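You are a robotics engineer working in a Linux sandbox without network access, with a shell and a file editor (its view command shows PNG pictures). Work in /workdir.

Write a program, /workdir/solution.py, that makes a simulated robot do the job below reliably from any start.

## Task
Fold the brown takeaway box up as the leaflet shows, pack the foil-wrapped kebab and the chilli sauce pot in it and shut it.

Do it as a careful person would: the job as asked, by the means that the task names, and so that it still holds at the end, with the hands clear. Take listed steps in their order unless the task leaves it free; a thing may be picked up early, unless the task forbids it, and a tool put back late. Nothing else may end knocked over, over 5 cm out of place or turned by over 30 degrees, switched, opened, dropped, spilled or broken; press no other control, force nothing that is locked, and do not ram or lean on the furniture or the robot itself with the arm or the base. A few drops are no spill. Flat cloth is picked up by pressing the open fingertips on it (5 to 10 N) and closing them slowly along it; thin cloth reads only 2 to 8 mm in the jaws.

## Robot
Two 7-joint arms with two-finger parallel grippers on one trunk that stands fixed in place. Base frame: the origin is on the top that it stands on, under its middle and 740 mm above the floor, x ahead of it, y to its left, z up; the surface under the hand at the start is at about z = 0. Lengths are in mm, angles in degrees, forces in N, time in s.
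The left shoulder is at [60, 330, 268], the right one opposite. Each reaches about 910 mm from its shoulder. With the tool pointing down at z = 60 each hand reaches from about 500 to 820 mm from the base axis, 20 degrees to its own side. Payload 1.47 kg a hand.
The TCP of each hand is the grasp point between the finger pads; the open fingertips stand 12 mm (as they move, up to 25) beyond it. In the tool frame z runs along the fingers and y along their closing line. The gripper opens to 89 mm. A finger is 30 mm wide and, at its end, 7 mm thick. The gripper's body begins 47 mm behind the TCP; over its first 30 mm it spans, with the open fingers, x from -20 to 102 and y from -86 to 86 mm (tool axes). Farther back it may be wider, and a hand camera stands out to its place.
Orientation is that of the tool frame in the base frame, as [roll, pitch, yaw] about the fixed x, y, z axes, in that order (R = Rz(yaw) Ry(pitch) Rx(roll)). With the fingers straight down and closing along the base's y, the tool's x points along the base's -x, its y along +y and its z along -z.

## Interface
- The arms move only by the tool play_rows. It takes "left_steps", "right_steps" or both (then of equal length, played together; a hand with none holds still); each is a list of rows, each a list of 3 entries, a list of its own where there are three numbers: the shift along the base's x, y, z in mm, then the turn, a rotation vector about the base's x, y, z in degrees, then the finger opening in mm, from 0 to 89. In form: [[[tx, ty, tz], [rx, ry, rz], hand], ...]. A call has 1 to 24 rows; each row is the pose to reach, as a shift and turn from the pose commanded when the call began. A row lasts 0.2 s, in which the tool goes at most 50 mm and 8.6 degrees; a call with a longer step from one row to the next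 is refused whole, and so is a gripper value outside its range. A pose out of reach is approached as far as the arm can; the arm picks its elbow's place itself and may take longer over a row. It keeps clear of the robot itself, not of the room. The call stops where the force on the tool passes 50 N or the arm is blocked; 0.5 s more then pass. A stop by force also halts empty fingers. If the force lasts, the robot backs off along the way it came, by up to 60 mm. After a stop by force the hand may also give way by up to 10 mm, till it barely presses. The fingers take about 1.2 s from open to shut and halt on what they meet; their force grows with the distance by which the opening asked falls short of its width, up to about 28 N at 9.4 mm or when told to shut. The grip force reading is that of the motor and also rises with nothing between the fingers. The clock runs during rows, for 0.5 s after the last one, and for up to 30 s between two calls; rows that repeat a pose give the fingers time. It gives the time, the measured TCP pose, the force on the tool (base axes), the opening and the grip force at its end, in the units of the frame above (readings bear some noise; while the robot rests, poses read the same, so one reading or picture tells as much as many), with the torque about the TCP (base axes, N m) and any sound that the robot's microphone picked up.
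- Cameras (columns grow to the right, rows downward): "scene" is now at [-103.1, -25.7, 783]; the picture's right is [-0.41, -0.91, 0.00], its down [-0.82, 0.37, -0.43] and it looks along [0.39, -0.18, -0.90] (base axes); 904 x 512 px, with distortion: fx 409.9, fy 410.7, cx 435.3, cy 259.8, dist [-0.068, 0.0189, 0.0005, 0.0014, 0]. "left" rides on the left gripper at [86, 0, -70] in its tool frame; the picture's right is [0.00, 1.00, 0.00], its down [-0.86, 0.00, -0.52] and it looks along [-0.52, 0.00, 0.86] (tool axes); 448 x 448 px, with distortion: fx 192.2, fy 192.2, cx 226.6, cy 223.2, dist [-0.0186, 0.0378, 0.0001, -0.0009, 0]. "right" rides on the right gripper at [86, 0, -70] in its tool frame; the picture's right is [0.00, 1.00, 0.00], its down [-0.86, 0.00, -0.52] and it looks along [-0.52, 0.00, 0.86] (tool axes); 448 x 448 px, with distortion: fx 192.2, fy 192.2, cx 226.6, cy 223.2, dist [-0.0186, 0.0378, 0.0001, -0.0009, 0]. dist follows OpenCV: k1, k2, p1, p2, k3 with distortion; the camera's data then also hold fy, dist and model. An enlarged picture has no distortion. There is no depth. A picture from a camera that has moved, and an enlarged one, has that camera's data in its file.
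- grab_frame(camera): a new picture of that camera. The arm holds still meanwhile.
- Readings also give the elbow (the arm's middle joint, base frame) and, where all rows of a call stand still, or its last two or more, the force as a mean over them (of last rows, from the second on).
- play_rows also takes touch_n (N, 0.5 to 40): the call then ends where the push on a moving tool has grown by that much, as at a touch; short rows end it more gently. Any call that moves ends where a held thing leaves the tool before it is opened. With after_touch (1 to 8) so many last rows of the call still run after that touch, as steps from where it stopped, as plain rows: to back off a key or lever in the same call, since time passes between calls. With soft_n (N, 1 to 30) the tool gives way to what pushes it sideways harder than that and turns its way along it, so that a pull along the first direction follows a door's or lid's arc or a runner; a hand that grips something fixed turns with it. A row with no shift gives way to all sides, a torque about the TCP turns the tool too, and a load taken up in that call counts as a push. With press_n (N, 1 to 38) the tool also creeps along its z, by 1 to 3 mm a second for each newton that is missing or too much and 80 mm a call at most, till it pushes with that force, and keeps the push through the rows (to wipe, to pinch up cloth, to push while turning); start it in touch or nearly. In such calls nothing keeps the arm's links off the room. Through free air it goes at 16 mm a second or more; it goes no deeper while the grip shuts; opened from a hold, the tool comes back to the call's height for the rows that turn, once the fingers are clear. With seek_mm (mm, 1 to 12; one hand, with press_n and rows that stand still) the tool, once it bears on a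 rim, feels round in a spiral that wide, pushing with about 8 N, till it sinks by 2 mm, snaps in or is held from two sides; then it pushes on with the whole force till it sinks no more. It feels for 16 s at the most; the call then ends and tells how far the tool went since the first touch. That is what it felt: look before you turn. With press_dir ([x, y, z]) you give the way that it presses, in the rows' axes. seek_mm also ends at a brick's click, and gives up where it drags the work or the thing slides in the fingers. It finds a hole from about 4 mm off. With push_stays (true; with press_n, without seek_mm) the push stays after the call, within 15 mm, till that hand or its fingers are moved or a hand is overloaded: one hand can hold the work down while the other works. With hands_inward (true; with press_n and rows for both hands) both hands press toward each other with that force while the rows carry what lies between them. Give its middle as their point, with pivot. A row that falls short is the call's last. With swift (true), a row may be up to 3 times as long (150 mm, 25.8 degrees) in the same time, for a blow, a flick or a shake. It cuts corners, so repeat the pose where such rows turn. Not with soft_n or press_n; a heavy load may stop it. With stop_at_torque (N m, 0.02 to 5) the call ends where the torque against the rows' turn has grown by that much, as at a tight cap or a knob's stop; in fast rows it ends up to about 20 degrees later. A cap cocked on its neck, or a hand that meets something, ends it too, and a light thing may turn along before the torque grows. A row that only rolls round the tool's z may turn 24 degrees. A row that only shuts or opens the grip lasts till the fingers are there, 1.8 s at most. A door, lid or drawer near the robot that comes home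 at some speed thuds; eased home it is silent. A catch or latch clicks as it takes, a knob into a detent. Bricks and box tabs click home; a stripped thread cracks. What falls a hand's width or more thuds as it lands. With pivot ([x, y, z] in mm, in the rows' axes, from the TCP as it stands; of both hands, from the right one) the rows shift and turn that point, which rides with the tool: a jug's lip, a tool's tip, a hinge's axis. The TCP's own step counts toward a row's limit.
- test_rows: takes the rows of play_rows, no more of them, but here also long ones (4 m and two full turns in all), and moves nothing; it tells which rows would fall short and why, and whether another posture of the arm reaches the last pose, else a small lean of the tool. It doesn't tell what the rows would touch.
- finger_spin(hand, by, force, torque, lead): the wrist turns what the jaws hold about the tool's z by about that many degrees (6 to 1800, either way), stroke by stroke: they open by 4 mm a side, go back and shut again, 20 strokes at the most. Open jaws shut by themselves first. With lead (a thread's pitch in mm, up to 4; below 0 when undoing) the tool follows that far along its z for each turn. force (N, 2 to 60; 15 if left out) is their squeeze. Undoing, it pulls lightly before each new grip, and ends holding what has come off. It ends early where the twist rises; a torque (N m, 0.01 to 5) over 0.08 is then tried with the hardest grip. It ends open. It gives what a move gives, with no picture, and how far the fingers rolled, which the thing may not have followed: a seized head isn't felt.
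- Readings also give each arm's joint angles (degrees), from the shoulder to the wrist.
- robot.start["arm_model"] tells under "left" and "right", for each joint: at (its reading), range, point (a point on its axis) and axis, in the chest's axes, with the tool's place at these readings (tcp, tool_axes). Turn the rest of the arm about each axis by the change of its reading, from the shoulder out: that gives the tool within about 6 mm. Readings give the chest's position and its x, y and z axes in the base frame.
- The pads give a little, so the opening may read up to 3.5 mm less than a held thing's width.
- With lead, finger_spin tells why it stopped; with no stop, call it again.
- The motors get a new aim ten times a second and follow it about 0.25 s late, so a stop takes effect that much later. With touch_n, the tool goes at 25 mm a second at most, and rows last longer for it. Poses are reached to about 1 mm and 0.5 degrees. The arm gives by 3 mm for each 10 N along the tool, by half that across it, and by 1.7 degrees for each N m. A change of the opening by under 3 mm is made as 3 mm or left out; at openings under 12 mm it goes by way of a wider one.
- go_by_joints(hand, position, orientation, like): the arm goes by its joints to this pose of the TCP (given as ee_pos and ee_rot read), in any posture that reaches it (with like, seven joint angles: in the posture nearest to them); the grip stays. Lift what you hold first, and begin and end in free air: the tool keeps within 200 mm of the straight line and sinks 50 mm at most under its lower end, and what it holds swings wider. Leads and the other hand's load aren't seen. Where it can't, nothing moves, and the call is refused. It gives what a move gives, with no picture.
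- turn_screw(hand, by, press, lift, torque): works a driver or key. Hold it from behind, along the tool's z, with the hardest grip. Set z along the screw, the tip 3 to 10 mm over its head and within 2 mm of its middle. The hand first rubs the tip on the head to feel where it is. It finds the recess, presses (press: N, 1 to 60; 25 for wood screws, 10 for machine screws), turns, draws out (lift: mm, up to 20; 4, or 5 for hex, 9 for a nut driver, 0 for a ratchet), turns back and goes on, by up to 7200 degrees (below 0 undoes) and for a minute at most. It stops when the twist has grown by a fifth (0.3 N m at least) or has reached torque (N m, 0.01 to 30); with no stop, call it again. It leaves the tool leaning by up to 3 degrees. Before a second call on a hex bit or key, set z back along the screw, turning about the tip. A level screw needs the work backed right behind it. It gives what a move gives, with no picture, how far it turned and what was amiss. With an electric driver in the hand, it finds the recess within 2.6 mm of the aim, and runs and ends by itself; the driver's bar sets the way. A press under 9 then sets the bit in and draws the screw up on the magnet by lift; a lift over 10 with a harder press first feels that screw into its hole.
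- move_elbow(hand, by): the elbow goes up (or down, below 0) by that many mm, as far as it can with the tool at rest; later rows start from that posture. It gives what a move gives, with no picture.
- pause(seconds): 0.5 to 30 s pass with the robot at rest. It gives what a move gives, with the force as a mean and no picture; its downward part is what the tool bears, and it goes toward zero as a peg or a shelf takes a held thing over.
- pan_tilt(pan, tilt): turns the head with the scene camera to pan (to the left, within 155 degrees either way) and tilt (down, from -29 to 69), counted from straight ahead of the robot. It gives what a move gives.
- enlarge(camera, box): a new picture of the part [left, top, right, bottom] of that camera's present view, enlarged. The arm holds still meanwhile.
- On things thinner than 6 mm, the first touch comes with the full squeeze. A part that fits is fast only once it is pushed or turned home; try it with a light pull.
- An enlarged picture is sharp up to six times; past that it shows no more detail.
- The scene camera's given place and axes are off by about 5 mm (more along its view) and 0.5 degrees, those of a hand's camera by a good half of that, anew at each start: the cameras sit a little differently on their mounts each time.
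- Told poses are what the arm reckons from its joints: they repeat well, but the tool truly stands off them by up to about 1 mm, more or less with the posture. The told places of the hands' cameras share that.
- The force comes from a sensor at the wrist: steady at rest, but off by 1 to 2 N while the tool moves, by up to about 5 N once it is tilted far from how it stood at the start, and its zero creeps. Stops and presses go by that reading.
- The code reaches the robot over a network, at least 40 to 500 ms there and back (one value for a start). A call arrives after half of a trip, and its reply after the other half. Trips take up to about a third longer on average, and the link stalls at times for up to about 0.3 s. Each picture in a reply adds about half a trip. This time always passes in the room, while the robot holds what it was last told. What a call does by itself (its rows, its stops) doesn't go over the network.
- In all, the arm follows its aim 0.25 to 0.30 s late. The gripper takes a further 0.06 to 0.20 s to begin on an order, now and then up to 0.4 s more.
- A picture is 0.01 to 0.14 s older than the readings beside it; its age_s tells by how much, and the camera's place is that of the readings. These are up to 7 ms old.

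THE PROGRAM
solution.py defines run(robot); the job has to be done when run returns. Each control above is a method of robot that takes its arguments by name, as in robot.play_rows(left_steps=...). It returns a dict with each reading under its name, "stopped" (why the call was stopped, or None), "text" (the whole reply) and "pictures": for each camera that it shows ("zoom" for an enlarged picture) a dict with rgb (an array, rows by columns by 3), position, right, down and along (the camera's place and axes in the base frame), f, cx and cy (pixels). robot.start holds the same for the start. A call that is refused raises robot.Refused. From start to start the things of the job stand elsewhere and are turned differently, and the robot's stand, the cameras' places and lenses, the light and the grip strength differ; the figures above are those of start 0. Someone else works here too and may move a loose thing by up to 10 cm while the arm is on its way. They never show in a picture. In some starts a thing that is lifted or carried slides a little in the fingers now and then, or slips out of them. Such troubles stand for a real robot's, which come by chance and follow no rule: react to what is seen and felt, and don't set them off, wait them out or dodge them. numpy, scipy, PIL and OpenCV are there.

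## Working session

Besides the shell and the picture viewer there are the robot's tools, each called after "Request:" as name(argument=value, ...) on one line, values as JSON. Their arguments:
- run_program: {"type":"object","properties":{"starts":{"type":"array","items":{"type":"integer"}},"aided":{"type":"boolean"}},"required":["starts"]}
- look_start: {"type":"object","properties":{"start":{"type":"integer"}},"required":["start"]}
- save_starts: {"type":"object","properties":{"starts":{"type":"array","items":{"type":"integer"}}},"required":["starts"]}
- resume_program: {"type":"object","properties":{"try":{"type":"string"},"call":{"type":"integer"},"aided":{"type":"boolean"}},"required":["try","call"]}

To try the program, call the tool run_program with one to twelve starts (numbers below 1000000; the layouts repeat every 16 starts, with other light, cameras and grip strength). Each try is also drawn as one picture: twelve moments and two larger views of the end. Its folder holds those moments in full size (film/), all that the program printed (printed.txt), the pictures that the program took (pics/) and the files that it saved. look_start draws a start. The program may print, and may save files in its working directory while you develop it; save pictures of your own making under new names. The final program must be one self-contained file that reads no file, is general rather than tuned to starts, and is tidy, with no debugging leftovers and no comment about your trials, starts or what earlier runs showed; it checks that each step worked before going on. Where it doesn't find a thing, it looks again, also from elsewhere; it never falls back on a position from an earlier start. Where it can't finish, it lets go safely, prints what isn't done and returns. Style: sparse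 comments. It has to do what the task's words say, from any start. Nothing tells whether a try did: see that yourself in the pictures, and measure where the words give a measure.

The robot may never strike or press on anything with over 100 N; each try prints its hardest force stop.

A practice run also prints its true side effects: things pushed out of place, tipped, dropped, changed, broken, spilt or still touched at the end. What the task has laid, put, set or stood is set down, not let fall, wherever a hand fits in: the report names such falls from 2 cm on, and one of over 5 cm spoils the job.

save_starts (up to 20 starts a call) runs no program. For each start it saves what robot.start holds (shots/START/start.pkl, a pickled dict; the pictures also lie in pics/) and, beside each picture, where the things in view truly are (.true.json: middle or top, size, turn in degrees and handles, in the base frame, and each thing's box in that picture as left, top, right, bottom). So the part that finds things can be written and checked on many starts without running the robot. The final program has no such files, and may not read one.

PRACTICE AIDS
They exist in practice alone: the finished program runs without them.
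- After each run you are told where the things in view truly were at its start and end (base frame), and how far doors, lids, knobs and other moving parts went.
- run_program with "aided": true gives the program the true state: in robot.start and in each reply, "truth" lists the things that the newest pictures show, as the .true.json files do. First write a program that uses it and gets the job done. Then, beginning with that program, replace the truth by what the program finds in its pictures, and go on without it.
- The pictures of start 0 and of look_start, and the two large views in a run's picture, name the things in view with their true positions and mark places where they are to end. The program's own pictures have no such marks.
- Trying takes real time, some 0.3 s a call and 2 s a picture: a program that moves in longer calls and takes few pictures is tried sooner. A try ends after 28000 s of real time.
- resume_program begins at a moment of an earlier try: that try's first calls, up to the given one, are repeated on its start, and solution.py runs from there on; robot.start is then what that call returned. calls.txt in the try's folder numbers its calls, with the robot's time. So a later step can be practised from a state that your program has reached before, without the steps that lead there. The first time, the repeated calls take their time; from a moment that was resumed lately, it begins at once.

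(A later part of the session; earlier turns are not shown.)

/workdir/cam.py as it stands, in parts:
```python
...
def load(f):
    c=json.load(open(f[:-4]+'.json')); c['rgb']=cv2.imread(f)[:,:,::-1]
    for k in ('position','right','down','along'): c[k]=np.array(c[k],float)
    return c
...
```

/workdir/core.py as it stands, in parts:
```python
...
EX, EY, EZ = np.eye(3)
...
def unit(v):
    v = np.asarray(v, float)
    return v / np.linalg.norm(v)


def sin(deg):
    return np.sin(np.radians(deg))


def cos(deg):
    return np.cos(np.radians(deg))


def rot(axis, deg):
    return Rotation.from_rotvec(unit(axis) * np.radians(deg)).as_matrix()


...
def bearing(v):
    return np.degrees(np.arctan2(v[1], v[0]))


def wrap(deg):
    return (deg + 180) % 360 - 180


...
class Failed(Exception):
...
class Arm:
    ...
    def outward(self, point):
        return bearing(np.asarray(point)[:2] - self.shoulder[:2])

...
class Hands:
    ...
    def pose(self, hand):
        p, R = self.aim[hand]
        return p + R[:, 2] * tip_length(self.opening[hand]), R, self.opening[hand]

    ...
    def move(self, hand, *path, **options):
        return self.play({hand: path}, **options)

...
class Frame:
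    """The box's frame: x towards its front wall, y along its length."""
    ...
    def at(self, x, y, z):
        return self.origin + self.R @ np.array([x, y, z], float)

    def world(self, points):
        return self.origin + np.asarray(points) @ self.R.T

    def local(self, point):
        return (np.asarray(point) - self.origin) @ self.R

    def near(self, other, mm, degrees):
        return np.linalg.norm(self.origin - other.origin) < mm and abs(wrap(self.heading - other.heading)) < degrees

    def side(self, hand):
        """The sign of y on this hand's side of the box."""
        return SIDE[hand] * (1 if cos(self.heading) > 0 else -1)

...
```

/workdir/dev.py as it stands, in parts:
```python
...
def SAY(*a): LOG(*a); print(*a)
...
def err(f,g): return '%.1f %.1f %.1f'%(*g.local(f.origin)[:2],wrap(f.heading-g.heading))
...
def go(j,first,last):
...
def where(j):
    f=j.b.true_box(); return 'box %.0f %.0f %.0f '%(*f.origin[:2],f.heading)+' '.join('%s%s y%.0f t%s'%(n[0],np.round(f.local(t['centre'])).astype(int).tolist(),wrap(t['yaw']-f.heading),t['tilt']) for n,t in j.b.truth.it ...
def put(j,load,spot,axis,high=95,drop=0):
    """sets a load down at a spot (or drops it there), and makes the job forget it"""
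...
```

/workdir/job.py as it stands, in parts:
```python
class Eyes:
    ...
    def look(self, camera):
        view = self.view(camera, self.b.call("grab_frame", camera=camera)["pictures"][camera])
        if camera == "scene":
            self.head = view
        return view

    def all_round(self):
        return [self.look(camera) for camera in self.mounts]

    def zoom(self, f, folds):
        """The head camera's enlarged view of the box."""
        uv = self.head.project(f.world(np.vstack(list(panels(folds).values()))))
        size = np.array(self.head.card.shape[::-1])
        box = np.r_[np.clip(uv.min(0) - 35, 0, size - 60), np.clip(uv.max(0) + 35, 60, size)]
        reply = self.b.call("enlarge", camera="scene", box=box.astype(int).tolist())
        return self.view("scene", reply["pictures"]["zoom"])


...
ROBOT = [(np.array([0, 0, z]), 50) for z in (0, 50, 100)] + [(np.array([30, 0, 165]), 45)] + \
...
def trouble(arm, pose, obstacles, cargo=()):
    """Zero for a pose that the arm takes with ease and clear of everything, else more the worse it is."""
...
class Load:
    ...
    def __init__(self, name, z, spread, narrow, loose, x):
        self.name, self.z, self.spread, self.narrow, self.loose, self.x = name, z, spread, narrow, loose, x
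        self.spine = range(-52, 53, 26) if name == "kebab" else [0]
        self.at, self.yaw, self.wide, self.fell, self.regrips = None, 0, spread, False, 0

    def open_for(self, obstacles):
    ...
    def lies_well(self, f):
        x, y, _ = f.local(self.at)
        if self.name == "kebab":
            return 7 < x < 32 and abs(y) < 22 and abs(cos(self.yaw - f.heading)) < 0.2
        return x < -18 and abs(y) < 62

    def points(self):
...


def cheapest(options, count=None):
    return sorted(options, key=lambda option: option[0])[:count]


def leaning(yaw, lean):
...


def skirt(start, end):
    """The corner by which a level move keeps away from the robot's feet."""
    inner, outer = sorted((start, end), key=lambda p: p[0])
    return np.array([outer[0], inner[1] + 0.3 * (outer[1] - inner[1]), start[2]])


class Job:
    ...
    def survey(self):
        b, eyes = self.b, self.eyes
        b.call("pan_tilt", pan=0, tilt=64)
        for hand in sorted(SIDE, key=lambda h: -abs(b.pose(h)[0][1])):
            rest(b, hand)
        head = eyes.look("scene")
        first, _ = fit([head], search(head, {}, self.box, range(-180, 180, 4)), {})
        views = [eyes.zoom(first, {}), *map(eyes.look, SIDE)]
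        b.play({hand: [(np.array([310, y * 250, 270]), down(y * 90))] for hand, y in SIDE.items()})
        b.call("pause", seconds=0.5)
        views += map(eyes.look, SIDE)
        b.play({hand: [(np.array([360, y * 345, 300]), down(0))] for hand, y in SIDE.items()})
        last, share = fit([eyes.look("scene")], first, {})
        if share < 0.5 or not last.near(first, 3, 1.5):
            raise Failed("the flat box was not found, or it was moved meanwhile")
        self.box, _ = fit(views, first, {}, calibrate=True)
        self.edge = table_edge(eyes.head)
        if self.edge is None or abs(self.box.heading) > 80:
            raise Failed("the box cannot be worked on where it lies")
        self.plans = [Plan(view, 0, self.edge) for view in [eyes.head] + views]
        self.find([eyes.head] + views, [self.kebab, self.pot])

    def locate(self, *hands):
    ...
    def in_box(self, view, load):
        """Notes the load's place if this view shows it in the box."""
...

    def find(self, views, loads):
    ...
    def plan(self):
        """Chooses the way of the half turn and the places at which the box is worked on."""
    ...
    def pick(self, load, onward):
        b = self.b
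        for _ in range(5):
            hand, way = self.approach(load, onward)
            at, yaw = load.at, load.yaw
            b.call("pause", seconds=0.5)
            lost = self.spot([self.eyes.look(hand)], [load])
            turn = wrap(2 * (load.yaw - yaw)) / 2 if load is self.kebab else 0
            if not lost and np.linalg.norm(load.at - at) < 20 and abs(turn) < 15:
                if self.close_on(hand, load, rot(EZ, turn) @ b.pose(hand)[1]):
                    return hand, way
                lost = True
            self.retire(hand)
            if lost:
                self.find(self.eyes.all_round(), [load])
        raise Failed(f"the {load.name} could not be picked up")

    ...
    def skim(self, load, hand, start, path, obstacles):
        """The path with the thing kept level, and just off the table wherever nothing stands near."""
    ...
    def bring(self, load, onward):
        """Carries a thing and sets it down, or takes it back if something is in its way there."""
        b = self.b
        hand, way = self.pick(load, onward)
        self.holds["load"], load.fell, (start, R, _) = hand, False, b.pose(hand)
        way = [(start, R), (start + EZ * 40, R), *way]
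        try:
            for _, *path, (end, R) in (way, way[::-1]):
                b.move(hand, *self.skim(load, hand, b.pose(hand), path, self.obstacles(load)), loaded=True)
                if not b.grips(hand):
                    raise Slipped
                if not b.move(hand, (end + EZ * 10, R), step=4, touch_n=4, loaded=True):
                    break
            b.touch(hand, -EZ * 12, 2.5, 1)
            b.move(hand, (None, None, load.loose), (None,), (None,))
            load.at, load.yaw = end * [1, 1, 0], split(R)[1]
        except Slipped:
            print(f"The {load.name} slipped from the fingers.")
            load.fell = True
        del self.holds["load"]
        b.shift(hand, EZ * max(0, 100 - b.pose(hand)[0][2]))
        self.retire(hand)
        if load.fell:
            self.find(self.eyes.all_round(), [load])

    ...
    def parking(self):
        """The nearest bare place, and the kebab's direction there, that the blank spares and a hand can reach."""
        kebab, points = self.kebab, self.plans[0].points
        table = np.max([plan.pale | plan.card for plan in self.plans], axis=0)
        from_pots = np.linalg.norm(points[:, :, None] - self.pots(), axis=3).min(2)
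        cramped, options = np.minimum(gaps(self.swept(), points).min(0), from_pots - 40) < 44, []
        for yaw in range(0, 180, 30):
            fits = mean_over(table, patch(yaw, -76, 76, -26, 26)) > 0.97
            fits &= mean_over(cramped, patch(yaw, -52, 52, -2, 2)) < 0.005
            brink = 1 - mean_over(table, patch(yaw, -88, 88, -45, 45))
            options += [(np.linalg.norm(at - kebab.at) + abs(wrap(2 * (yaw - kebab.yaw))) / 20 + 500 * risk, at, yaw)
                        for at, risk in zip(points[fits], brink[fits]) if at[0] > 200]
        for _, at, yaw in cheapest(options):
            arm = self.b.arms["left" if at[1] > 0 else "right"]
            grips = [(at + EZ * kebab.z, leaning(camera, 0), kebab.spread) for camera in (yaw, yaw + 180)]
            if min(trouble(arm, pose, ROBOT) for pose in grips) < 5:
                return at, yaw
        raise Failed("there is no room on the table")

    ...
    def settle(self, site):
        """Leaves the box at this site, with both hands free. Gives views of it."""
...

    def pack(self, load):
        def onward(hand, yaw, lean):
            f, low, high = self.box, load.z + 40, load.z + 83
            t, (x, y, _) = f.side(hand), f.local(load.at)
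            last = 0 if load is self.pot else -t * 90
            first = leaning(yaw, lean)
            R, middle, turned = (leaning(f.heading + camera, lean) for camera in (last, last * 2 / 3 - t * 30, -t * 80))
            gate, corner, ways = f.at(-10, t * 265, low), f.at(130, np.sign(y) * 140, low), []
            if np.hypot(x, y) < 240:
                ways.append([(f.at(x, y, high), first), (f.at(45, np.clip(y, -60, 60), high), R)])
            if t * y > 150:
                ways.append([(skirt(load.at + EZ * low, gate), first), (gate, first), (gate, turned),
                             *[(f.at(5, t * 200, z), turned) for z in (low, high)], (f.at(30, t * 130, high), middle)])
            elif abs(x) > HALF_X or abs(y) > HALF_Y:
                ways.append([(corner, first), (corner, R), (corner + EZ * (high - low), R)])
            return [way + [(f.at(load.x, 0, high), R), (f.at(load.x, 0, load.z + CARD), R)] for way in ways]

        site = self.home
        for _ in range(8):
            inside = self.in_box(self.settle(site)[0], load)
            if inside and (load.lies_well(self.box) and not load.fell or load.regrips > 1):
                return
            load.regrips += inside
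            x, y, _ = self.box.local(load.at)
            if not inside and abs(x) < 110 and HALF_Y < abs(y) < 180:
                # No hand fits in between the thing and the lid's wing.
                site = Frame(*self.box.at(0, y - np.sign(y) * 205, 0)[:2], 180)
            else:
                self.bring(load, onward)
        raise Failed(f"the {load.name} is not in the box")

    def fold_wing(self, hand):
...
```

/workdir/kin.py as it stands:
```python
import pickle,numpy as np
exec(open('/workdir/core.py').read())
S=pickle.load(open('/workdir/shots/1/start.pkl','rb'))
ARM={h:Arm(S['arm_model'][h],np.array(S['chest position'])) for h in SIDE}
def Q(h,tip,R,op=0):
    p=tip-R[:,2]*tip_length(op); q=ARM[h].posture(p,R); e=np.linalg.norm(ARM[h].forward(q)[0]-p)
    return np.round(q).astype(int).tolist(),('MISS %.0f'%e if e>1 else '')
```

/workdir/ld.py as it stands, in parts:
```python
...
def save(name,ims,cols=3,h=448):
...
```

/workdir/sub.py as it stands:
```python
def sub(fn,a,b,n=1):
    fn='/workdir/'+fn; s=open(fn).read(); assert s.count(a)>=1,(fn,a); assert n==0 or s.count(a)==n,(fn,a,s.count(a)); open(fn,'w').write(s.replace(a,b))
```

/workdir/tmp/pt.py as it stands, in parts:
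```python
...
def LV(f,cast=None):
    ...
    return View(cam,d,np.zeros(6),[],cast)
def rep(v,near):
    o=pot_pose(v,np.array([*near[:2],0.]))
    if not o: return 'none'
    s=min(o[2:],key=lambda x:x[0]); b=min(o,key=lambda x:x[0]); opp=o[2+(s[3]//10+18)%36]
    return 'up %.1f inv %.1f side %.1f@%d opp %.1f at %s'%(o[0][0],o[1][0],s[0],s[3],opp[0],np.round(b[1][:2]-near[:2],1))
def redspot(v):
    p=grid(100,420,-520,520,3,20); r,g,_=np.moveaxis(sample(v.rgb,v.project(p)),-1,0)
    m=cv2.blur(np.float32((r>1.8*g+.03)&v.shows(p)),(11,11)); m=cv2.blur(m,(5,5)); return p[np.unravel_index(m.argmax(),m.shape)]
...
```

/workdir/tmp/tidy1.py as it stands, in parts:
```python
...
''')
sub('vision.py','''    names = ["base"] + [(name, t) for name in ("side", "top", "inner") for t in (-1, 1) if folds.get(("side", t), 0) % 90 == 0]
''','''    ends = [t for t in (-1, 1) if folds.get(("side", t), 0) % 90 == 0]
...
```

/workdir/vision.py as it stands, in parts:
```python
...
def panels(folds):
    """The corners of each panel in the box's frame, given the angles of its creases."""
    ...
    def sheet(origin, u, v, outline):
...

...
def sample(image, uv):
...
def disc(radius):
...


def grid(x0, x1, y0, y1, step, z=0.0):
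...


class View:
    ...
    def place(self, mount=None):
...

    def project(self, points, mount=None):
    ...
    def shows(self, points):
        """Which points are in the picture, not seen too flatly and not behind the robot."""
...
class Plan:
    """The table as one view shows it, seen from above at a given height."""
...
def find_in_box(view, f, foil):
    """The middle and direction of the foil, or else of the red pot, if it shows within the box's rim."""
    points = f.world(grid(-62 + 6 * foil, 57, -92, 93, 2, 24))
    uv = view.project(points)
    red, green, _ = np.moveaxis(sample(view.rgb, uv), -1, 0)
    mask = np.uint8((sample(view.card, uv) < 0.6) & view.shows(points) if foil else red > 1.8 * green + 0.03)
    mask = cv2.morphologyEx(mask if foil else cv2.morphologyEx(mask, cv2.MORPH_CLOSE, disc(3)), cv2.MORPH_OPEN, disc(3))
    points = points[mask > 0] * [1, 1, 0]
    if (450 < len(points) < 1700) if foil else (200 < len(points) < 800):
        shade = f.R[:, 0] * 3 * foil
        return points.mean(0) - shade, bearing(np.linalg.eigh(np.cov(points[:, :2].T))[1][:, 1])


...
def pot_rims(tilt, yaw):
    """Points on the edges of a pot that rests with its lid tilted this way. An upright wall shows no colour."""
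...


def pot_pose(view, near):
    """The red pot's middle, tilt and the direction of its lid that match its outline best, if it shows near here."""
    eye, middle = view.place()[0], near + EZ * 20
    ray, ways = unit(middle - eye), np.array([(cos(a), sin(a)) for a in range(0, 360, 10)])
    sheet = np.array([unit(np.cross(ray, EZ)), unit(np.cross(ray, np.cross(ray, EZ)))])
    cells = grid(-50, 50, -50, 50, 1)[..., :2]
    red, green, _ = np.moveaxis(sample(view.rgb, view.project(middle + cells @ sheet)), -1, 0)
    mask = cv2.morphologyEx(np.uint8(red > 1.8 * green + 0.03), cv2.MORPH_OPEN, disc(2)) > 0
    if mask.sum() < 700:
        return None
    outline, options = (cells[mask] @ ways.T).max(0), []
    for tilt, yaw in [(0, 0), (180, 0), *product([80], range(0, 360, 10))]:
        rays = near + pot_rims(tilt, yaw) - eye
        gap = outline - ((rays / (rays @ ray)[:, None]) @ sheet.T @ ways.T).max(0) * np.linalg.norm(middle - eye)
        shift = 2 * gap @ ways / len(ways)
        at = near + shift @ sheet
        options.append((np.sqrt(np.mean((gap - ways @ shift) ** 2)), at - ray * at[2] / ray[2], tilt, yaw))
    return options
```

```bash
cd /workdir && cat > tmp/pt2.py <<'E'
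__name__='x'
exec(open('/workdir/tmp/pt.py').read())
ims=[]
for r,ns in (('066_start4',('323_left','337_zoom')),('063_start4',('533_right',)),('062_start4',('519_right',)),('084_start17',('287_left','301_zoom','341_zoom','349_left','376_zoom','405_left'))):
    P='runs/%s/pics/'%r; sc=LV(sorted(glob.glob(P+'*scene.png'))[0])
    for n in ns:
        view=LV(P+n+'.png',sc.cast if 'zoom' in n else None); near=redspot(view)*[1,1,0]
        o=pot_pose(view,near); b=min(o[2:] if n[:3] in '323 337 341 349 376 405' else o,key=lambda x:x[0])
        eye, middle = view.place()[0], near + EZ * 20
        ray=unit(middle-eye); sheet = np.array([unit(np.cross(ray, EZ)), unit(np.cross(ray, np.cross(ray, EZ)))])
        cells = grid(-40, 40, -40, 40, 1/3)[..., :2]
        im=sample(view.rgb, view.project(middle + cells @ sheet)); m=np.uint8(im[...,0]>1.8*im[...,1]+.03)
        im=np.clip(im*300,0,255).astype(np.uint8).copy()
        cv2.drawContours(im,cv2.findContours(m,cv2.RETR_LIST,cv2.CHAIN_APPROX_NONE)[0],-1,(0,255,0),1)
        rays=b[1]+pot_rims(*b[2:])-eye; uv=(rays/(rays@ray)[:,None])@sheet.T*np.linalg.norm(middle-eye)
        for u,v in uv: cv2.circle(im,(int((v+40)*3),int((u+40)*3)),1,(0,120,255),-1)
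        ims.append(im.transpose(1,0,2))
save('pp',ims,5,240)
E
OMP_NUM_THREADS=1 python3 tmp/pt2.py
```

```text
(no output)
```

View /workdir/tmp/pp.png

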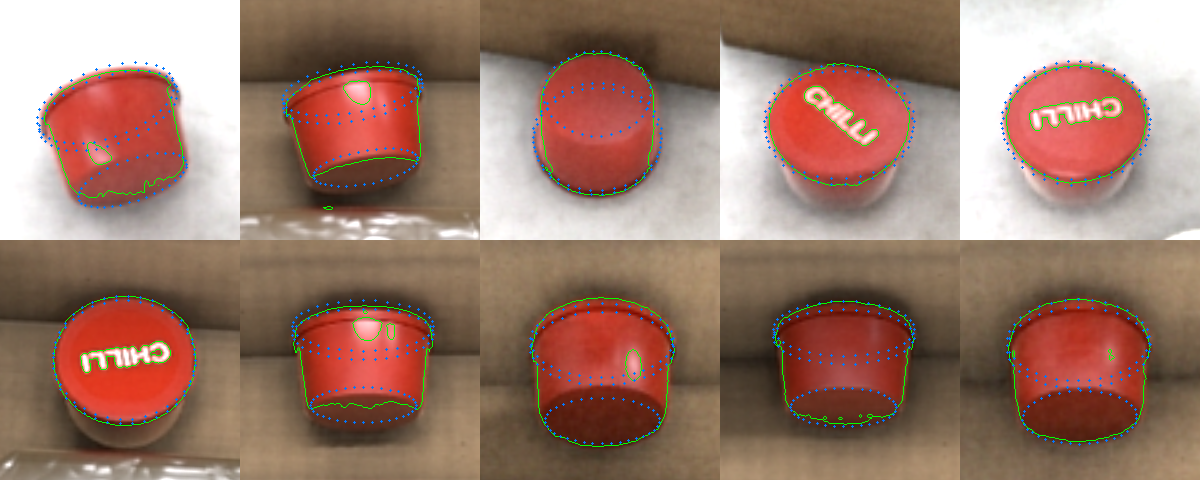

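```bash
cd /workdir && python3 - <<'E'
import json,glob
for s in range(1008,1024):
    T={}
    for f in glob.glob('shots/%d/pics/*.true.json'%s):
        d=json.load(open(f)); d=d if isinstance(d,list) else d.get('things',d)
        for t in d:
            if 'pot' in t['name'] or 'kebab' in t['name'] or t['name']=='brown takeaway box': T[t['name'][:3]]=[int(x) for x in (t.get('centre') or t.get('middle') or t.get('top'))[:2]]
    print(s%16,' '.join('%s%s'%kv for kv in sorted(T.items())).replace(', ',','))
E
cat > tmp/y.py <<'E'
exec(open('/workdir/ld.py').read())
st=pickle.load(open('/workdir/shots/1008/start.pkl','rb'))
arm=Arm(st['arm_model']['left'],np.array(st['chest position']))
f=Frame(300,0,180); folds={'front':90,'back':90,**{(n,t):90 for n in('side','inner','front ear','back ear') for t in(-1,1)}}
balls=list(ROBOT)
for corners in panels(folds).values():
    balls += [(at, 3) for a, b in zip(corners, np.roll(corners, 1, 0)) for at in f.world(np.linspace(a, b, int(np.linalg.norm(b - a) / 15) + 1)) if at[2] > 20]
print(' '*10,*['%4d'%y for y in range(-180,180,30)])
for p in ((240,230),(240,280),(280,250),(280,300),(200,180),(240,470)):
    for lean in (20,-45):
        print(p,lean,*['%4.0f'%trouble(arm,(np.array([*p,13.]),leaning(y,lean),64),balls) for y in range(-180,180,30)])
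E
OMP_NUM_THREADS=1 python3 tmp/y.py
```

```text
0 bro[226,-112] chi[33,112] foi[216,-458] gar[285,190]
1 bro[207,136] chi[213,473] foi[280,-190] gar[285,490] pic[85,490]
2 bro[210,133] chi[165,462] foi[185,-164] gar[285,490] pic[85,490]
3 bro[223,172] chi[191,482] foi[234,-106] gar[285,490] pic[85,490]
4 bro[233,170] chi[187,456] foi[200,-164] gar[285,490] pic[85,490]
5 bro[240,123] chi[198,460] foi[324,-135] gar[285,490] pic[85,490]
6 bro[246,185] chi[159,508] foi[240,-250] gar[285,490] pic[85,490]
7 bro[222,207] chi[156,563] foi[171,-240] gar[285,490] pic[85,490]
8 bro[217,-112] chi[171,158] foi[285,-443] gar[285,190] gre[125,-1040]
9 bro[265,-114] chi[158,138] foi[183,-478] gar[285,190] gre[125,-1040]
10 bro[217,190] chi[194,545] foi[193,-187] gar[285,490] pic[85,490]
11 bro[236,120] chi[222,621] foi[113,-177] gar[285,490] pic[85,490]
12 bro[203,-92] chi[164,214] foi[189,-533] gar[285,190] gre[125,-1040]
13 bro[159,113] chi[178,561] foi[184,-204] gar[235,440] pic[35,440]
14 bro[227,124] chi[281,561] foi[92,-166] gar[285,490]
15 bro[184,177] chi[235,566] foi[247,-222] gar[235,440] pic[35,440]
           -180 -150 -120  -90  -60  -30    0   30   60   90  120  150
(240, 230) 20  313  186   53   34    4    0    0    0    9  110  223  373
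(240, 230) -45    7    3    3   20  257  353  278   44    5   15   24   92
(240, 280) 20  448  307  154   39    1    0    0    0   12  109  249  397
(240, 280) -45   10    6    5    8  165  684  548  196    4    8   19   19
(280, 250) 20  245  145   17    3    2    1    0    0    0   10   92   98
(280, 250) -45    6    1    0    2  104  207  397   45    2   11  115   53
(280, 300) 20  223  227   99    3    0    0    0    0    0    4   95  162
(280, 300) -45    9    3    1    2   47  254  306  144    1    6   39   18
(200, 180) 20  258  117    5    7   73   28   12    2   68  187  331  364
(200, 180) -45   30    3    5  143  358  392  143    3   52   55   86   33
(240, 470) 20  116  117  257  152   25    0    0    0    0    0    0   30
(240, 470) -45   18   13    6    1    1    2  133  220  339   45    3    9
```

```bash
cd /workdir && python3 - <<'E'
from sub import sub
s=open('vision.py').read(); i=s.index('def pot_pose')
s=s[:i]+'''def pot_pose(view, near):
    """The red pot's middle, its tilt and the way that its lid faces, by its outline and by whether its label shows."""
    eye, middle = view.place()[0], near + EZ * 20
    ray, ways = unit(middle - eye), np.array([(cos(a), sin(a)) for a in range(0, 360, 10)])
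    sheet = np.array([unit(np.cross(ray, EZ)), unit(np.cross(ray, np.cross(ray, EZ)))])
    cells = grid(-50, 50, -50, 50, 1)[..., :2]
    red, green, _ = np.moveaxis(sample(view.rgb, view.project(middle + cells @ sheet)), -1, 0)
    mask = red > 1.8 * green + 0.03
    solid = cv2.morphologyEx(np.uint8(mask), cv2.MORPH_OPEN, disc(2)) > 0
    if solid.sum() < 600:
        return near, 0, 0
    outline, options = (cells[solid] @ ways.T).max(0), []
    white = cells[(cells @ ways.T < outline - 4).all(-1) & ~mask]
    label = len(white) > 40 and np.linalg.norm(white.std(0)) > 6.5
    for tilt, yaw in [(0, 0), (180, 0), *product([80], range(0, 360, 10))]:
        rays = near + pot_rims(tilt, yaw) - eye
        gap = outline - ((rays / (rays @ ray)[:, None]) @ sheet.T @ ways.T).max(0) * np.linalg.norm(middle - eye)
        shift, facing = 2 * gap @ ways / len(ways), -ray @ rot(EZ, yaw) @ rot(EY, tilt) @ EZ
        miss = np.sqrt(np.mean((gap - ways @ shift) ** 2)) + (facing < 0.15 if label else facing > 0.55)
        at = near + shift @ sheet
        options.append((miss, at - ray * at[2] / ray[2], tilt, yaw))
    return min(options, key=lambda option: option[0])[1:]
'''
open('vision.py','w').write(s)
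sub('vision.py',"""        shade = f.R[:, 0] * 3 * foil
        return points.mean(0) - shade, bearing(""","""        x, y, _ = f.local(points.mean(0))
        return f.at(max(x - 3 * foil, -36), y, 0), bearing(""")
sub('job.py','''        """The head camera's enlarged view of the box."""
        uv = self.head.project(f.world(np.vstack(list(panels(folds).values()))))
        size''','''        return self.enlarge(f.world(np.vstack(list(panels(folds).values()))))

    def enlarge(self, points):
        """The head camera's enlarged view of these points."""
        uv = self.head.project(points)
        size''')
sub('job.py',"""        self.at, self.yaw, self.wide, self.fell, self.regrips = None, 0, spread, False, 0
""","""        self.at, self.yaw, self.tilt, self.wide = None, 0, 0, spread
        self.fell, self.regrips, self.rightings = False, 0, 0
""")
sub('job.py',"""        return x < -18 and abs(y) < 62""","""        return x < -18 and abs(y) < 62 and not self.tilt""")
sub('job.py',"""def skirt(start, end):""",'''def nearer(at):
    return "left" if at[1] > 0 else "right"


def skirt(start, end):''')
sub('job.py',"""            lost = self.spot([self.eyes.look(hand)], [load])
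""","""            view = self.eyes.look(hand)
            lost = self.spot([view], [load])
            if load.tilt and not lost and not self.in_box(view, load):
                load.at = pot_pose(view, load.at)[0]
""")
sub('job.py',"""                b.move(hand, *self.skim(load, hand, b.pose(hand), path, self.obstacles(load)), loaded=True)
""","""                b.move(hand, *self.skim(load, hand, b.pose(hand), path, self.obstacles(load)), (None, R), loaded=True)
""")
sub('job.py',"""        self.plans = [Plan(view, 0, self.edge) for view in [eyes.head] + views]
""","""        plans = [Plan(view, 0, self.edge) for view in [eyes.head] + views]
        self.cells, self.table = plans[0].points, np.max([plan.pale | plan.card for plan in plans], axis=0)
""")
sub('job.py',"""        kebab, points = self.kebab, self.plans[0].points
        table = np.max([plan.pale | plan.card for plan in self.plans], axis=0)
""","""        kebab, points, table = self.kebab, self.cells, self.table
""")
sub('job.py',"""            arm = self.b.arms["left" if at[1] > 0 else "right"]
            grips = [(at + EZ * kebab.z, leaning(camera, 0), kebab.spread) for camera in (yaw, yaw + 180)]
            if min(trouble(arm, pose, ROBOT) for pose in grips) < 5:""","""            grips = [(at + EZ * kebab.z, leaning(camera, 0), kebab.spread) for camera in (yaw, yaw + 180)]
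            if min(trouble(self.b.arms[nearer(at)], pose, ROBOT) for pose in grips) < 5:""")
sub('job.py',"""    def pack(self, load):
""",'''    def right_pot(self, lid, inside):
        """Tips the fallen pot towards its bottom, or first lays it where and how a hand can do that."""
        f, pot, obstacles, compass = self.box, self.pot, self.obstacles(self.pot), range(0, 360, 15)

        def strain(at, yaw, lean):
            arm = self.b.arms[nearer(at)]
            cost = trouble(arm, (at + EZ * 13, leaning(yaw, lean), pot.spread), obstacles)
            return cost + abs(wrap(yaw - arm.outward(at))) / 30

        def onward(hand, yaw, lean):
            if hand != nearer(spot) or tips and (yaw not in ready or lean < 15):
                return []
            R = leaning(camera, -56) if tips else leaning(yaw + camera - lid, lean)
            high = EZ * (pot.z + (45 if np.linalg.norm(spot - pot.at) < 50 else 83))
            way = [(pot.at + high, leaning(yaw, lean)), *[(f.at(30, f.side(hand) * 130, high[2]), way_out)] * inside]
            return [way + [(spot + high, R), (spot + EZ * (pot.z + tips * (17 if pot.tilt > 90 else 4)), R)]]

        ready = [yaw for yaw in compass if (pot.tilt > 90 or abs(wrap(yaw - lid)) < 8) and strain(pot.at, yaw, 15) < 25]
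        tips, options = bool(ready), []
        for at in [pot.at, *f.world(list(product((20, 80), (-280, -200, 200, 280), [0])))]:
            cost = np.linalg.norm(at - pot.at) / 20 + 500 * np.mean(~self.table[np.linalg.norm(self.cells - at, axis=2) < 60])
            if inside or nearer(at) == nearer(pot.at):
                options += [(cost + strain(at, yaw, -56 if tips else 15), at, yaw) for yaw in compass[::2]]
        _, spot, camera = cheapest(options)[0]
        pot.rightings += 1
        self.bring(pot, onward)

    def pack(self, load):
''')
sub('job.py',"""            way = [(pot.at + high, leaning(yaw, lean)), *[(f.at(30, f.side(hand) * 130, high[2]), way_out)] * inside]
""","""            way = [(at + high, leaning(yaw, lean)) for at in [pot.at] + [f.at(30, f.side(hand) * 130, 0)] * inside]
""")
sub('job.py',"""        for _ in range(8):
            inside = self.in_box(self.settle(site)[0], load)
""","""        for _ in range(12):
            inside = self.in_box(self.settle(site)[0], load)
            if load is self.pot and (load.fell or load.tilt):
                if not inside:
                    self.find(self.eyes.all_round(), [load])
                _, load.tilt, lid = pot_pose(self.eyes.enlarge([load.at + EZ * 20]), load.at)
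""")
sub('job.py',"""            else:
                self.bring(load, onward)
        raise Failed(f"the {load.name} is not in""","""            elif load.tilt and load.rightings < 6:
                self.right_pot(lid, inside)
            else:
                self.bring(load, onward)
        raise Failed(f"the {load.name} is not in""")
E
grep -n "plans\|def zoom\|def spot\|def in_box" dev.py job.py; grep -n "class Plan" -A32 vision.py; sed -n 60,120p dev.py
```

```text
dev.py:79:    def spot(s,views,loads):
dev.py:83:    def in_box(s,view,l):
dev.py:88:        d={k:v for k,v in s.__dict__.items() if k not in('b','eyes','plans','kebab','pot','box','turn','sites','home')}
job.py:24:    def zoom(self, f, folds):
job.py:196:        plans = [Plan(view, 0, self.edge) for view in [eyes.head] + views]
job.py:197:        self.cells, self.table = plans[0].points, np.max([plan.pale | plan.card for plan in plans], axis=0)
job.py:222:    def spot(self, views, loads):
job.py:242:    def in_box(self, view, load):
262:class Plan:
263-    """The table as one view shows it, seen from above at a given height."""
264-    STEP = 2.5
265-
266-    def __init__(self, view, z, edge):
267-        self.points = grid(-40, edge - 4, -740, 740, self.STEP, z)
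268-        uv, self.seen = view.project(self.points), view.shows(self.points)
269-        red, green, blue = np.moveaxis(blur(np.log(sample(view.rgb, uv) + 0.02), 0.7), -1, 0)
270-        self.light, self.cool = green, blue - red
271-        self.red = self.seen & (red - green > 0.45) & (green - blue < 0.5 * (red - green))
272-        self.green = self.seen & (green - red > 0.12) & (green - blue > 0.25)
273-        self.card = self.seen & (sample(view.card, uv) > 0.6) & (red - green < 0.4)
274-        self.pale = self.seen & (np.abs(red - green) < 0.09) & (np.abs(green - blue) < 0.13) & (green > -0.75)
275-
276-    def peak(self, score):
277-        cell = np.unravel_index(np.argmax(score), score.shape)
278-        return score[cell], self.points[cell] * [1, 1, 0]
279-
280-
281-def table_edge(view):
282-    points = grid(220, 620, -400, 400, 2)
283-    uv = view.project(points)
284-    rgb = sample(view.rgb, uv)
285-    solid = (sample(view.card, uv) > 0.6) | ((rgb.min(-1) > 0.6) & (np.ptp(rgb, axis=-1) < 0.1))
286-    share = blur(solid.astype(np.float32), 1).mean(1)
287-    drop = share[:-6] - share[6:]
288-    return points[np.argmax(drop) + 3, 0, 0] if drop.max() > 0.3 else None
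289-
290-
291-def patch(yaw, u0, u1, v0, v1):
292-    i, j = np.mgrid[-36:37, -36:37] * Plan.STEP
293-    u, v = i * cos(yaw) + j * sin(yaw), j * cos(yaw) - i * sin(yaw)
294-    return np.clip(0.5 + np.minimum(np.minimum(u - u0, u1 - u), np.minimum(v - v0, v1 - v)) / Plan.STEP, 0, 1)
class Dev(Job):
    def __init__(s,robot):
        super().__init__(robot); s.eyes.job=s; s.stage=0
    def locate(s,*a,**k):
        before=s.box; LAST.clear()
        try: r=super().locate(*a,**k)
        finally:
            if s.b.truth:
                g=s.b.true_box(); bad=not s.box.near(g,4,1.5) or len(LAST['share'])>1
                (SAY if bad else LOG)(' #%d loc'%s.b.n,''.join(x[0] for x in a),err(before,g),'>',err(s.box,g),LAST['share'])
            else: LOG(' #%d loc'%s.b.n,err(s.box,before),LAST['share'])
        if CHEAT and not s.box.near(g,2.5,1): s.box=Frame(*g.origin[:2],before.heading+wrap(g.heading-before.heading))
        return r
    def note(s,l,missing,tag):
        t=s.b.truth.get('foil-wrapped kebab' if l is s.kebab else l.name)
        if t:
            bad=not missing and np.linalg.norm(l.at[:2]-t['centre'][:2])>10
            (SAY if bad else LOG)(' #%d'%s.b.n,tag,l.name[:6],'missing' if missing else '%s %s'%(np.round(l.at[:2]-t['centre'][:2],1),round(wrap(2*(l.yaw-t['yaw']))/2) if l is s.kebab else ''))
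        else: LOG(' #%d'%s.b.n,tag,l.name[:6],'missing' if missing else '%s %.0f'%(np.round(l.at[:2],1),l.yaw))
    def spot(s,views,loads):
        r=super().spot(views,loads)
        for l in loads: s.note(l,l in r,'spot')
        return r
    def in_box(s,view,l):
        r=super().in_box(view,l)
        if r: s.note(l,False,'inbox %s'%np.round(s.box.local(l.at)[:2]))
        return r
    def state(s):
        d={k:v for k,v in s.__dict__.items() if k not in('b','eyes','plans','kebab','pot','box','turn','sites','home')}
        F=lambda f:(*map(float,f.origin[:2]),float(f.heading))
        if hasattr(s,'turn'): d['_frames']=([F(f) for f in s.turn],{h:F(f) for h,f in s.sites.items()},F(s.home))
        d['_box']=F(s.box); d['_loads']=[dict(l.__dict__) for l in (s.kebab,s.pot)]; d['_eyes']=(s.eyes.mounts,s.eyes.casts,s.eyes.bias); d['_b']=(s.b.opening,s.b.aim,s.b.n,s.b.truth)
        return pickle.dumps(d)
    def restore(s,data):
        d=pickle.loads(data); s.box=Frame(*d.pop('_box'))
        if '_frames' in d:
            a,b,c=d.pop('_frames'); s.turn=[Frame(*x) for x in a]; s.sites={h:Frame(*x) for h,x in b.items()}; s.home=Frame(*c)
        for l,x in zip((s.kebab,s.pot),d.pop('_loads')): l.at,l.yaw=x['at'],x['yaw']
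        s.eyes.mounts,s.eyes.casts,s.eyes.bias=(*d.pop('_eyes'),np.zeros(3))[:3]; s.b.opening,s.b.aim,s.b.n,truth=d.pop('_b'); s.b.truth={**truth,**s.b.truth} if s.b.truth else {}
        s.__dict__.update(d); s.eyes.look('scene')
        for t in(-1,1):
            if ('ears',t) in s.folds: s.folds['front ear',t]=s.folds['back ear',t]=s.folds.pop(('ears',t)); s.folds['inner',t]=s.folds.get(('side',t),0)
def run(robot):
    j=Dev(robot); b=j.b; states={}
    if STATE: j.restore(zlib.decompress(base64.b64decode(STATE)))
    try:
        for i,(name,fn) in enumerate(j.stages()):
            if not BEGIN<=i<END: continue
            j.stage=i; states[i]=(b.n,j.state()); b.elbow=0
            for attempt in range(TRIES):
                try: fn(); break
                except Failed as e:
                    SAY('!! %d #%d'%(i,b.n),e,'@',traceback.extract_tb(e.__traceback__)[-1].name,b.ang() if b.truth else '')
                    if TRIES>1: j.let_go()
            else: SAY('GAVE UP'); break
            (SAY if VERB else LOG)('== %d #%d t%.0f elbow %.0f'%(i,b.n,b.last['time_s'],b.elbow),b.ang() if b.truth else '',np.round(j.eyes.bias,1) if i==2 else '')
        else: states[END]=(b.n,j.state()); SAY('DONE #%d t%.0f'%(b.n,b.last['time_s']))
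    except Exception:
        SAY(''.join(traceback.format_exc().splitlines(True)[-12:]))
    pickle.dump(states,open('states.pkl','wb')); open('log.txt','w').write('\n'.join(b.log))
    if SHOTS: pickle.dump(SHOTS,open('shots.pkl','wb'))
```

```bash
cd /workdir && python3 - <<'E'
from sub import sub
sub('dev.py',"'eyes','plans',","'eyes','cells','table',")
sub('dev.py',"len(LAST['share'])>1","len(LAST.get('share',[]))>1")
sub('dev.py',"err(s.box,g),LAST['share'])","err(s.box,g),LAST.get('share'))")
s=open('tmp/pt.py').read(); i=s.index('def rep'); k=s.index('def redspot')
s=s[:i]+'''def rep(v,near):
    at,t,y=pot_pose(v,np.array([*near[:2],0.])); return 't%d y%d %s'%(t,y,np.round(at[:2]-near[:2]).astype(int))
'''+s[k:]
open('tmp/pt.py','w').write(s)
E
cat > tmp/pt3.py <<'E'
__name__='x'
exec(open('/workdir/tmp/pt.py').read())
import collections
C=collections.Counter()
for P in sorted(glob.glob('runs/07[24]_*/pics/')):
    sc=LV(sorted(glob.glob(P+'*scene.png'))[0]); out=''
    fs=sorted(glob.glob(P+'*zoom.png')); n=0
    for f in fs[-12:]:
        v=LV(f,sc.cast); p=grid(250,400,-150,150,3,24); r,g,_=np.moveaxis(sample(v.rgb,v.project(p)),-1,0); m=r>1.8*g+.03
        if m.sum()<100: continue
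        at,t,y=pot_pose(v,p[m].mean(0)*[1,1,0]); out+=' %d'%t; C[t]+=1
    print(P[5:-6],out)
print(C)
E
OMP_NUM_THREADS=1 python3 tmp/pt.py | tr '\n' '|'; echo; OMP_NUM_THREADS=1 python3 tmp/pt3.py
```

```text
066 323_left [256. 380.] t80 y210 [11  2]|066 337_zoom [340.   2.] t80 y10 [-4  0]|066 340_zoom [340.   2.] t80 y10 [-4  1]|063 533_right [289. 149.] t180 y0 [ 2 -5]|063 550_right [289. 149.] t180 y0 [ 2 -5]|062 519_right [298. 149.] t0 y0 [-1  5]|084 279_zoom [ 100. -520.] t0 y0 [0 0]|084 287_left [211. 476.] t0 y0 [ 4 -2]|084 299_left [ 100. -520.] t0 y0 [0 0]|084 301_zoom [340.  26.] t0 y0 [-3 -2]|084 309_left [343.  26.] t0 y0 [-7  2]|084 321_zoom [337.  -1.] t0 y0 [-5 -1]|084 329_left [337.   2.] t0 y0 [-6 -1]|084 339_left [ 100. -520.] t0 y0 [0 0]|084 341_zoom [352.  -1.] t80 y0 [-3 -1]|084 349_left [361.   2.] t80 y0 [-10  -1]|084 376_zoom [385.   2.] t80 y0 [-4 -1]|084 405_left [376.   2.] t80 y0 [-10   0]|
072_start55  0 0 0 0 0 0 0 80
072_start56  0 0 0 0 0 0 0 0 0 0 0
072_start57  0 0 0 0 0 0 0 80
072_start61  0 0 0 0 0 0 0 80
072_start62  0 0 0 0 0 0 0 80
072_start64  0 0 0 0 0 0 0 80
074_start49 
074_start50  0 0 0 0 0 0 0 80
074_start51  0 0 0 0 0 0 0 80
074_start52  0 0 0 0 0 0 0 80
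074_start60  0 0 0 0 0 0 0 80
074_start63  0 0 0 0 0 0 0 80
Counter({0: 81, 80: 10})
```

```bash
cd /workdir && cat > tmp/x.py <<'E'
k=j.pot; j.stage=10; j.settle(j.home)
p=Plan(j.eyes.head,0,j.edge); j.cells,j.table=p.points,p.pale|p.card
t=j.box.side('left')
br=j.bring
def logged(load,onward):
    br(load,onward); j.eyes.look('scene'); SAY(' bring #%d tilt%d'%(b.n,load.tilt),where(j))
j.bring=logged
f=j.box
put(j,k,f.at(5,0,0),f.heading,100,70); k.fell=True
go(j,10,11)
E
./mk.py run=069_start17 begin=10 exp=tmp/x.py at=234 watch=l stop=440; awk 'length>120{print FILENAME": "FNR}' job.py vision.py
```

```text
resume at call 234
job.py: 618
```

Request:
resume_program(try="069_start17", call=234, aided=true)

```text
start 17: the program ran to its end; ended at 657 s after 103 calls; force stops 0; side effects: tk box on the floor; tk roll on the floor; picture: runs/085_start17/film.png
truly, at the start (base frame, mm): brown takeaway box middle [207.0, 136.0, 1.0], turned 91.0 degrees; foil-wrapped kebab middle [280.0, -190.0, 15.0], turned 116.0 degrees; brown takeaway box inside top [203.0, 136.0, 2.0], turned 91.0 degrees; chilli sauce pot middle [213.0, 473.0, 14.0], turned -95.0 degrees; pickle pot middle [85.0, 490.0, 14.0], turned 90.0 degrees; brown takeaway box left front ear middle [302.0, 12.0, 1.0], turned to -0.0 degrees (shut 90.0, open 0.0); brown takeaway box front wall middle [300.0, 139.0, 1.0], turned to 0.0 degrees (shut 90.0, open 0.0); garlic sauce pot middle [285.0, 490.0, 14.0], turned 90.0 degrees; brown takeaway box left outer wall middle [210.0, 6.0, 1.0], turned to 0.0 degrees (shut 90.0, open 0.0); brown takeaway box left wall top middle [211.0, -27.0, 1.0], turned to 0.0 degrees (shut 90.0, open 0.0); brown takeaway box left inner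 wall middle [212.0, -59.0, 1.0], turned to 0.0 degrees (shut 90.0, open 0.0)
truly, at the end (base frame, mm): brown takeaway box middle [444.0, 65.0, -676.0], turned 150.0 degrees; foil-wrapped kebab middle [599.0, -96.0, -720.0], turned 86.0 degrees; brown takeaway box inside top [444.0, 64.0, -679.0], turned 150.0 degrees; chilli sauce pot middle [462.0, -1.0, -723.0], turned -40.0 degrees; garlic sauce pot middle [285.0, 490.0, 14.0], turned 90.0 degrees
truly, parts that move: brown takeaway box left front ear turns from 90 (shut) to 0 (open) degrees: -0 at the start, -0 to 89.6 on the way, 89.6 at the end; brown takeaway box front wall turns from 90 (shut) to 0 (open) degrees: 0 at the start, 0 to 90 on the way, 90 at the end; brown takeaway box left outer wall turns from 90 (shut) to 0 (open) degrees: 0 at the start, 0 to 89.6 on the way, 89.6 at the end; brown takeaway box left wall top turns from 90 (shut) to 0 (open) degrees: 0 at the start, 0 to 88.7 on the way, 88.7 at the end; brown takeaway box left inner wall turns from 90 (shut) to 0 (open) degrees: 0 at the start, 0 to 90.6 on the way, 90.6 at the end; brown takeaway box left lid wing turns from 90 (shut) to 0 (open) degrees: 1.3 at the start, 1.2 to 1.3 on the way, 1.2 at the end; brown takeaway box right lid wing turns from 90 (shut) to 0 (open) degrees: 0.1 at the start, 0.1 to 0.1 on the way, 0.1 at the end; brown takeaway box tuck flap turns from 90 (shut) to 0 (open) degrees: 0.7 at the start, 0.7 to 123.2 on the way, 62.6 at the end
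put #255 box 300 3 -180 f[17, -4, 17] y90 t0 c[-42, 1, 24] y-101 t80
 #275 spot chilli [-13.1  -0.5] 
 #281 spot chilli [-19.4   0. ] 
   [288] heard: thud, thud, thud
!! 10 #314 the chilli sauce pot was not found @ find back=89? front=90? Lbackear=90? Lfrontear=90? Linner=91? Louter=90? Lwalltop=89? Rbackear=90? Rfrontear=90? Rinner=92? Router=90? Rwalltop=88? tuckflap=63?
 #325 loc lr -126.2 93.9 120.0 > -126.2 93.9 120.0 [0.0, 0.0, 0.0, 0.0, 0.0]
!! 10 #325 the box was lost from sight @ locate back=89? front=90? Lbackear=90? Lfrontear=90? Linner=91? Louter=90? Lwalltop=89? Rbackear=90? Rfrontear=90? Rinner=92? Router=90? Rwalltop=88? tuckflap=63?
 #336 loc lr -126.2 93.9 120.0 > -126.2 93.9 120.0 [0.0, 0.0, 0.06, 0.0, 0.0]
!! 10 #336 the box was lost from sight @ locate back=89? front=90? Lbackear=90? Lfrontear=90? Linner=91? Louter=90? Lwalltop=89? Rbackear=90? Rfrontear=90? Rinner=92? Router=90? Rwalltop=88? tuckflap=63?
GAVE UP
```

```bash
cd /workdir && cat cl.py | head -20; ./cl.py 085_start17 255-290 lrk 40 | cut -c1-210
```

```text
#!/usr/bin/env python3
# cl.py RUN PATTERN [hand] [max]: compact per-call log of calls whose name matches, or FROM-TO
import sys,re
run,pat=sys.argv[1:3]; hand=sys.argv[3] if len(sys.argv)>3 else 'lr'; n=int(sys.argv[4]) if len(sys.argv)>4 else 40
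m=re.fullmatch(r'(\d+)-(\d+)',pat); prev=None
for l in open(f'/workdir/runs/{run}/log.txt'):
    if not l[0].isdigit(): continue
    p=[x.strip() for x in l.split('|')]; w=p[0].split()
    if (int(m[1])<=int(w[0])<=int(m[2])) if m else re.search(pat,w[1]):
        if w[1].startswith(('look','zoom')): continue
        hs=[re.sub(r' m\[[^]]*\]','',x) if 'm' not in hand else x for x in p[2:4] if x[0] in hand]
        if 'q' not in hand: hs=[re.sub(r' q\[[^]]*\]','',x) for x in hs]
        ang=set(p[1].replace('?','').split()); d=sorted(ang-prev) if prev is not None else []; prev=ang
        print(w[0],w[1].split('<')[0],*(w[4:7] if 'b' in hand else []),*d,*[h.replace(', ',',') for h in hs],p[4].replace(', ',',') if 'k' in hand and len(p)>4 else '')
        n-=1
        if not n: break
256 enlarge l [-60,-342,300] f[-0.0,-0.1,0.1] w59.6 r [-60,347,300] f[0.2,-0.1,-0.3] w48.0 f[283.0,7.0,17.0] y-90.0 t0 c[342.0,2.0,24.0] y79.0 t80
259 enlarge l [-60,-342,300] f[-0.0,-0.1,0.1] w59.6 r [-60,347,300] f[0.2,-0.1,-0.3] w48.0 f[283.0,7.0,17.0] y-90.0 t0 c[342.0,2.0,24.0] y79.0 t80
260 swing l [-230,-342,300] f[0.2,0.1,0.0] w59.6 r [-60,347,300] f[0.2,-0.1,-0.2] w48.0 f[283.0,7.0,17.0] y-90.0 t0 c[342.0,2.0,24.0] y79.0 t80
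261 grip l [-230,-342,300] f[0.2,0.1,0.0] w59.6 r [-60,347,300] f[0.1,-0.0,-0.4] w62.0 f[283.0,7.0,17.0] y-90.0 t0 c[342.0,2.0,24.0] y79.0 t80
262 swing l [-230,-342,300] f[0.2,-0.1,0.1] w59.6 r [-35,1,300] f[0.4,0.2,-0.2] w62.0 f[283.0,7.0,17.0] y-90.0 t0 c[342.0,2.0,24.0] y79.0 t80
263 line_up l [-230,-342,300] f[0.2,-0.1,0.1] w59.6 r [-35,1,300] f[0.4,0.2,-0.2] w62.0 f[283.0,7.0,17.0] y-90.0 t0 c[342.0,2.0,24.0] y79.0 t80
264 approach back=88 lid=-8 tuckflap=69 l [-229,-343,300] f[-0.1,-0.2,-0.1] w59.6 r [-34,1,101] f[0.6,-0.1,2.9] w62.0 f[285.0,6.0,23.0] y-90.0 t5 c[344.0,2.0,25.0] y84.0 t85
265 pick back=87 l [-229,-343,300] f[0.2,-0.0,0.0] w59.6 r [-34,1,101] f[0.6,0.2,2.7] w62.0 f[285.0,6.0,23.0] y-90.0 t4 c[344.0,2.0,25.0] y83.0 t84
267 close_on l [-229,-342,300] f[0.2,-0.0,0.0] w59.6 r [-32,1,42] f[0.9,-0.0,0.7] w62.0 f[286.0,6.0,25.0] y-90.0 t6 c[346.0,2.0,26.0] y85.0 t86
268 close_on back=89 l [-173,-355,300] f[-0.1,0.1,-0.1] w59.6 r [-5,3,14] f[0.4,0.4,-0.1] w62.0 f[299.0,12.0,17.0] y-105.0 t0 c[376.0,3.0,23.0] y71.0 t80
269 close_on lid=-4 tuckflap=56 l [-173,-355,300] f[0.2,0.0,-0.2] w59.6 r [-4,2,100] f[0.4,0.5,-0.2] w62.0 f[299.0,12.0,17.0] y-105.0 t0 c[376.0,3.0,23.0] y71.0 t80
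270 retire tuckflap=62 l [-173,-355,300] f[0.2,-0.2,0.0] w59.6 r [-4,2,301] f[0.2,0.1,-0.3] w62.0 f[299.0,12.0,17.0] y-105.0 t0 c[376.0,3.0,23.0] y71.0 t80
271 swing l [-174,-355,300] f[0.1,0.0,0.0] w59.6 r [-55,346,300] f[0.4,0.1,-0.1] w62.0 f[299.0,12.0,17.0] y-105.0 t0 c[376.0,3.0,23.0] y71.0 t80
272 swing l [-4,-343,300] f[0.2,0.0,0.1] w59.6 r [-55,345,300] f[0.3,0.1,-0.1] w62.0 f[299.0,12.0,17.0] y-105.0 t0 c[376.0,3.0,23.0] y71.0 t80
276 swing l [-174,-355,299] f[0.1,-0.1,0.2] w59.6 r [-55,345,300] f[0.3,0.0,-0.2] w62.0 f[299.0,12.0,17.0] y-105.0 t0 c[376.0,3.0,23.0] y71.0 t80
277 swing l [-174,-355,300] f[-0.1,-0.3,0.1] w59.6 r [-32,-2,300] f[0.1,0.3,-0.2] w62.0 f[299.0,12.0,17.0] y-105.0 t0 c[376.0,3.0,23.0] y71.0 t80
278 line_up l [-174,-355,300] f[-0.1,-0.3,0.1] w59.6 r [-32,-2,300] f[0.1,0.3,-0.2] w62.0 f[299.0,12.0,17.0] y-105.0 t0 c[376.0,3.0,23.0] y71.0 t80
279 approach back=88 lid=-5 tuckflap=123 l [-176,-354,300] f[0.0,-0.4,-0.1] w59.6 r [-32,0,100] f[0.8,-0.2,-0.1] w62.0 f[299.0,12.0,17.0] y-105.0 t0 c[376.0,3.0,23.0] y71.0 t80
280 pick l [-176,-354,300] f[0.0,-0.2,0.2] w59.6 r [-32,0,100] f[0.9,0.1,-0.1] w62.0 f[299.0,12.0,17.0] y-105.0 t0 c[376.0,3.0,23.0] y71.0 t80
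282 retire back=89 tuckflap=63 l [-191,-342,300] f[0.1,-0.3,0.3] w59.6 r [-24,1,300] f[0.6,0.3,-0.4] w62.0 f[307.0,8.0,17.0] y-101.0 t0 c[384.0,5.0,23.0] y75.0 t80
283 swing l [-192,-342,300] f[0.2,-0.2,0.1] w59.6 r [-21,348,300] f[0.1,-0.2,-0.2] w62.0 f[307.0,8.0,17.0] y-101.0 t0 c[384.0,5.0,23.0] y75.0 t80
284 swing l [-21,-343,300] f[-0.0,-0.5,-0.1] w59.6 r [-21,347,300] f[0.1,-0.2,-0.1] w62.0 f[307.0,8.0,17.0] y-101.0 t0 c[384.0,5.0,23.0] y75.0 t80
285 swing l [-191,-344,300] f[0.2,-0.1,0.1] w59.6 r [-21,347,300] f[0.1,-0.2,-0.2] w62.0 f[307.0,8.0,17.0] y-101.0 t0 c[384.0,5.0,23.0] y75.0 t80
286 swing l [-190,-344,300] f[0.1,-0.3,0.1] w59.6 r [-49,-2,300] f[0.8,0.3,0.0] w62.0 f[307.0,8.0,17.0] y-101.0 t0 c[384.0,5.0,23.0] y75.0 t80
287 line_up l [-190,-344,300] f[0.1,-0.3,0.1] w59.6 r [-49,-2,300] f[0.8,0.3,0.0] w62.0 f[307.0,8.0,17.0] y-101.0 t0 c[384.0,5.0,23.0] y75.0 t80
288 approach l [314,-21,300] f[0.4,0.0,0.1] w59.6 r [-38,96,100] f[-0.2,0.7,-0.1] w62.0 f[600.0,-58.0,-692.0] y-35.0 t143 c[511.0,-6.0,-699.0] y54.0 t140
289 pick l [286,66,300] f[0.1,0.3,0.0] w59.6 r [-82,17,101] f[-0.6,0.3,0.0] w62.0 f[599.0,-96.0,-720.0] y86.0 t90 c[462.0,-1.0,-723.0] y-40.0 t177
```

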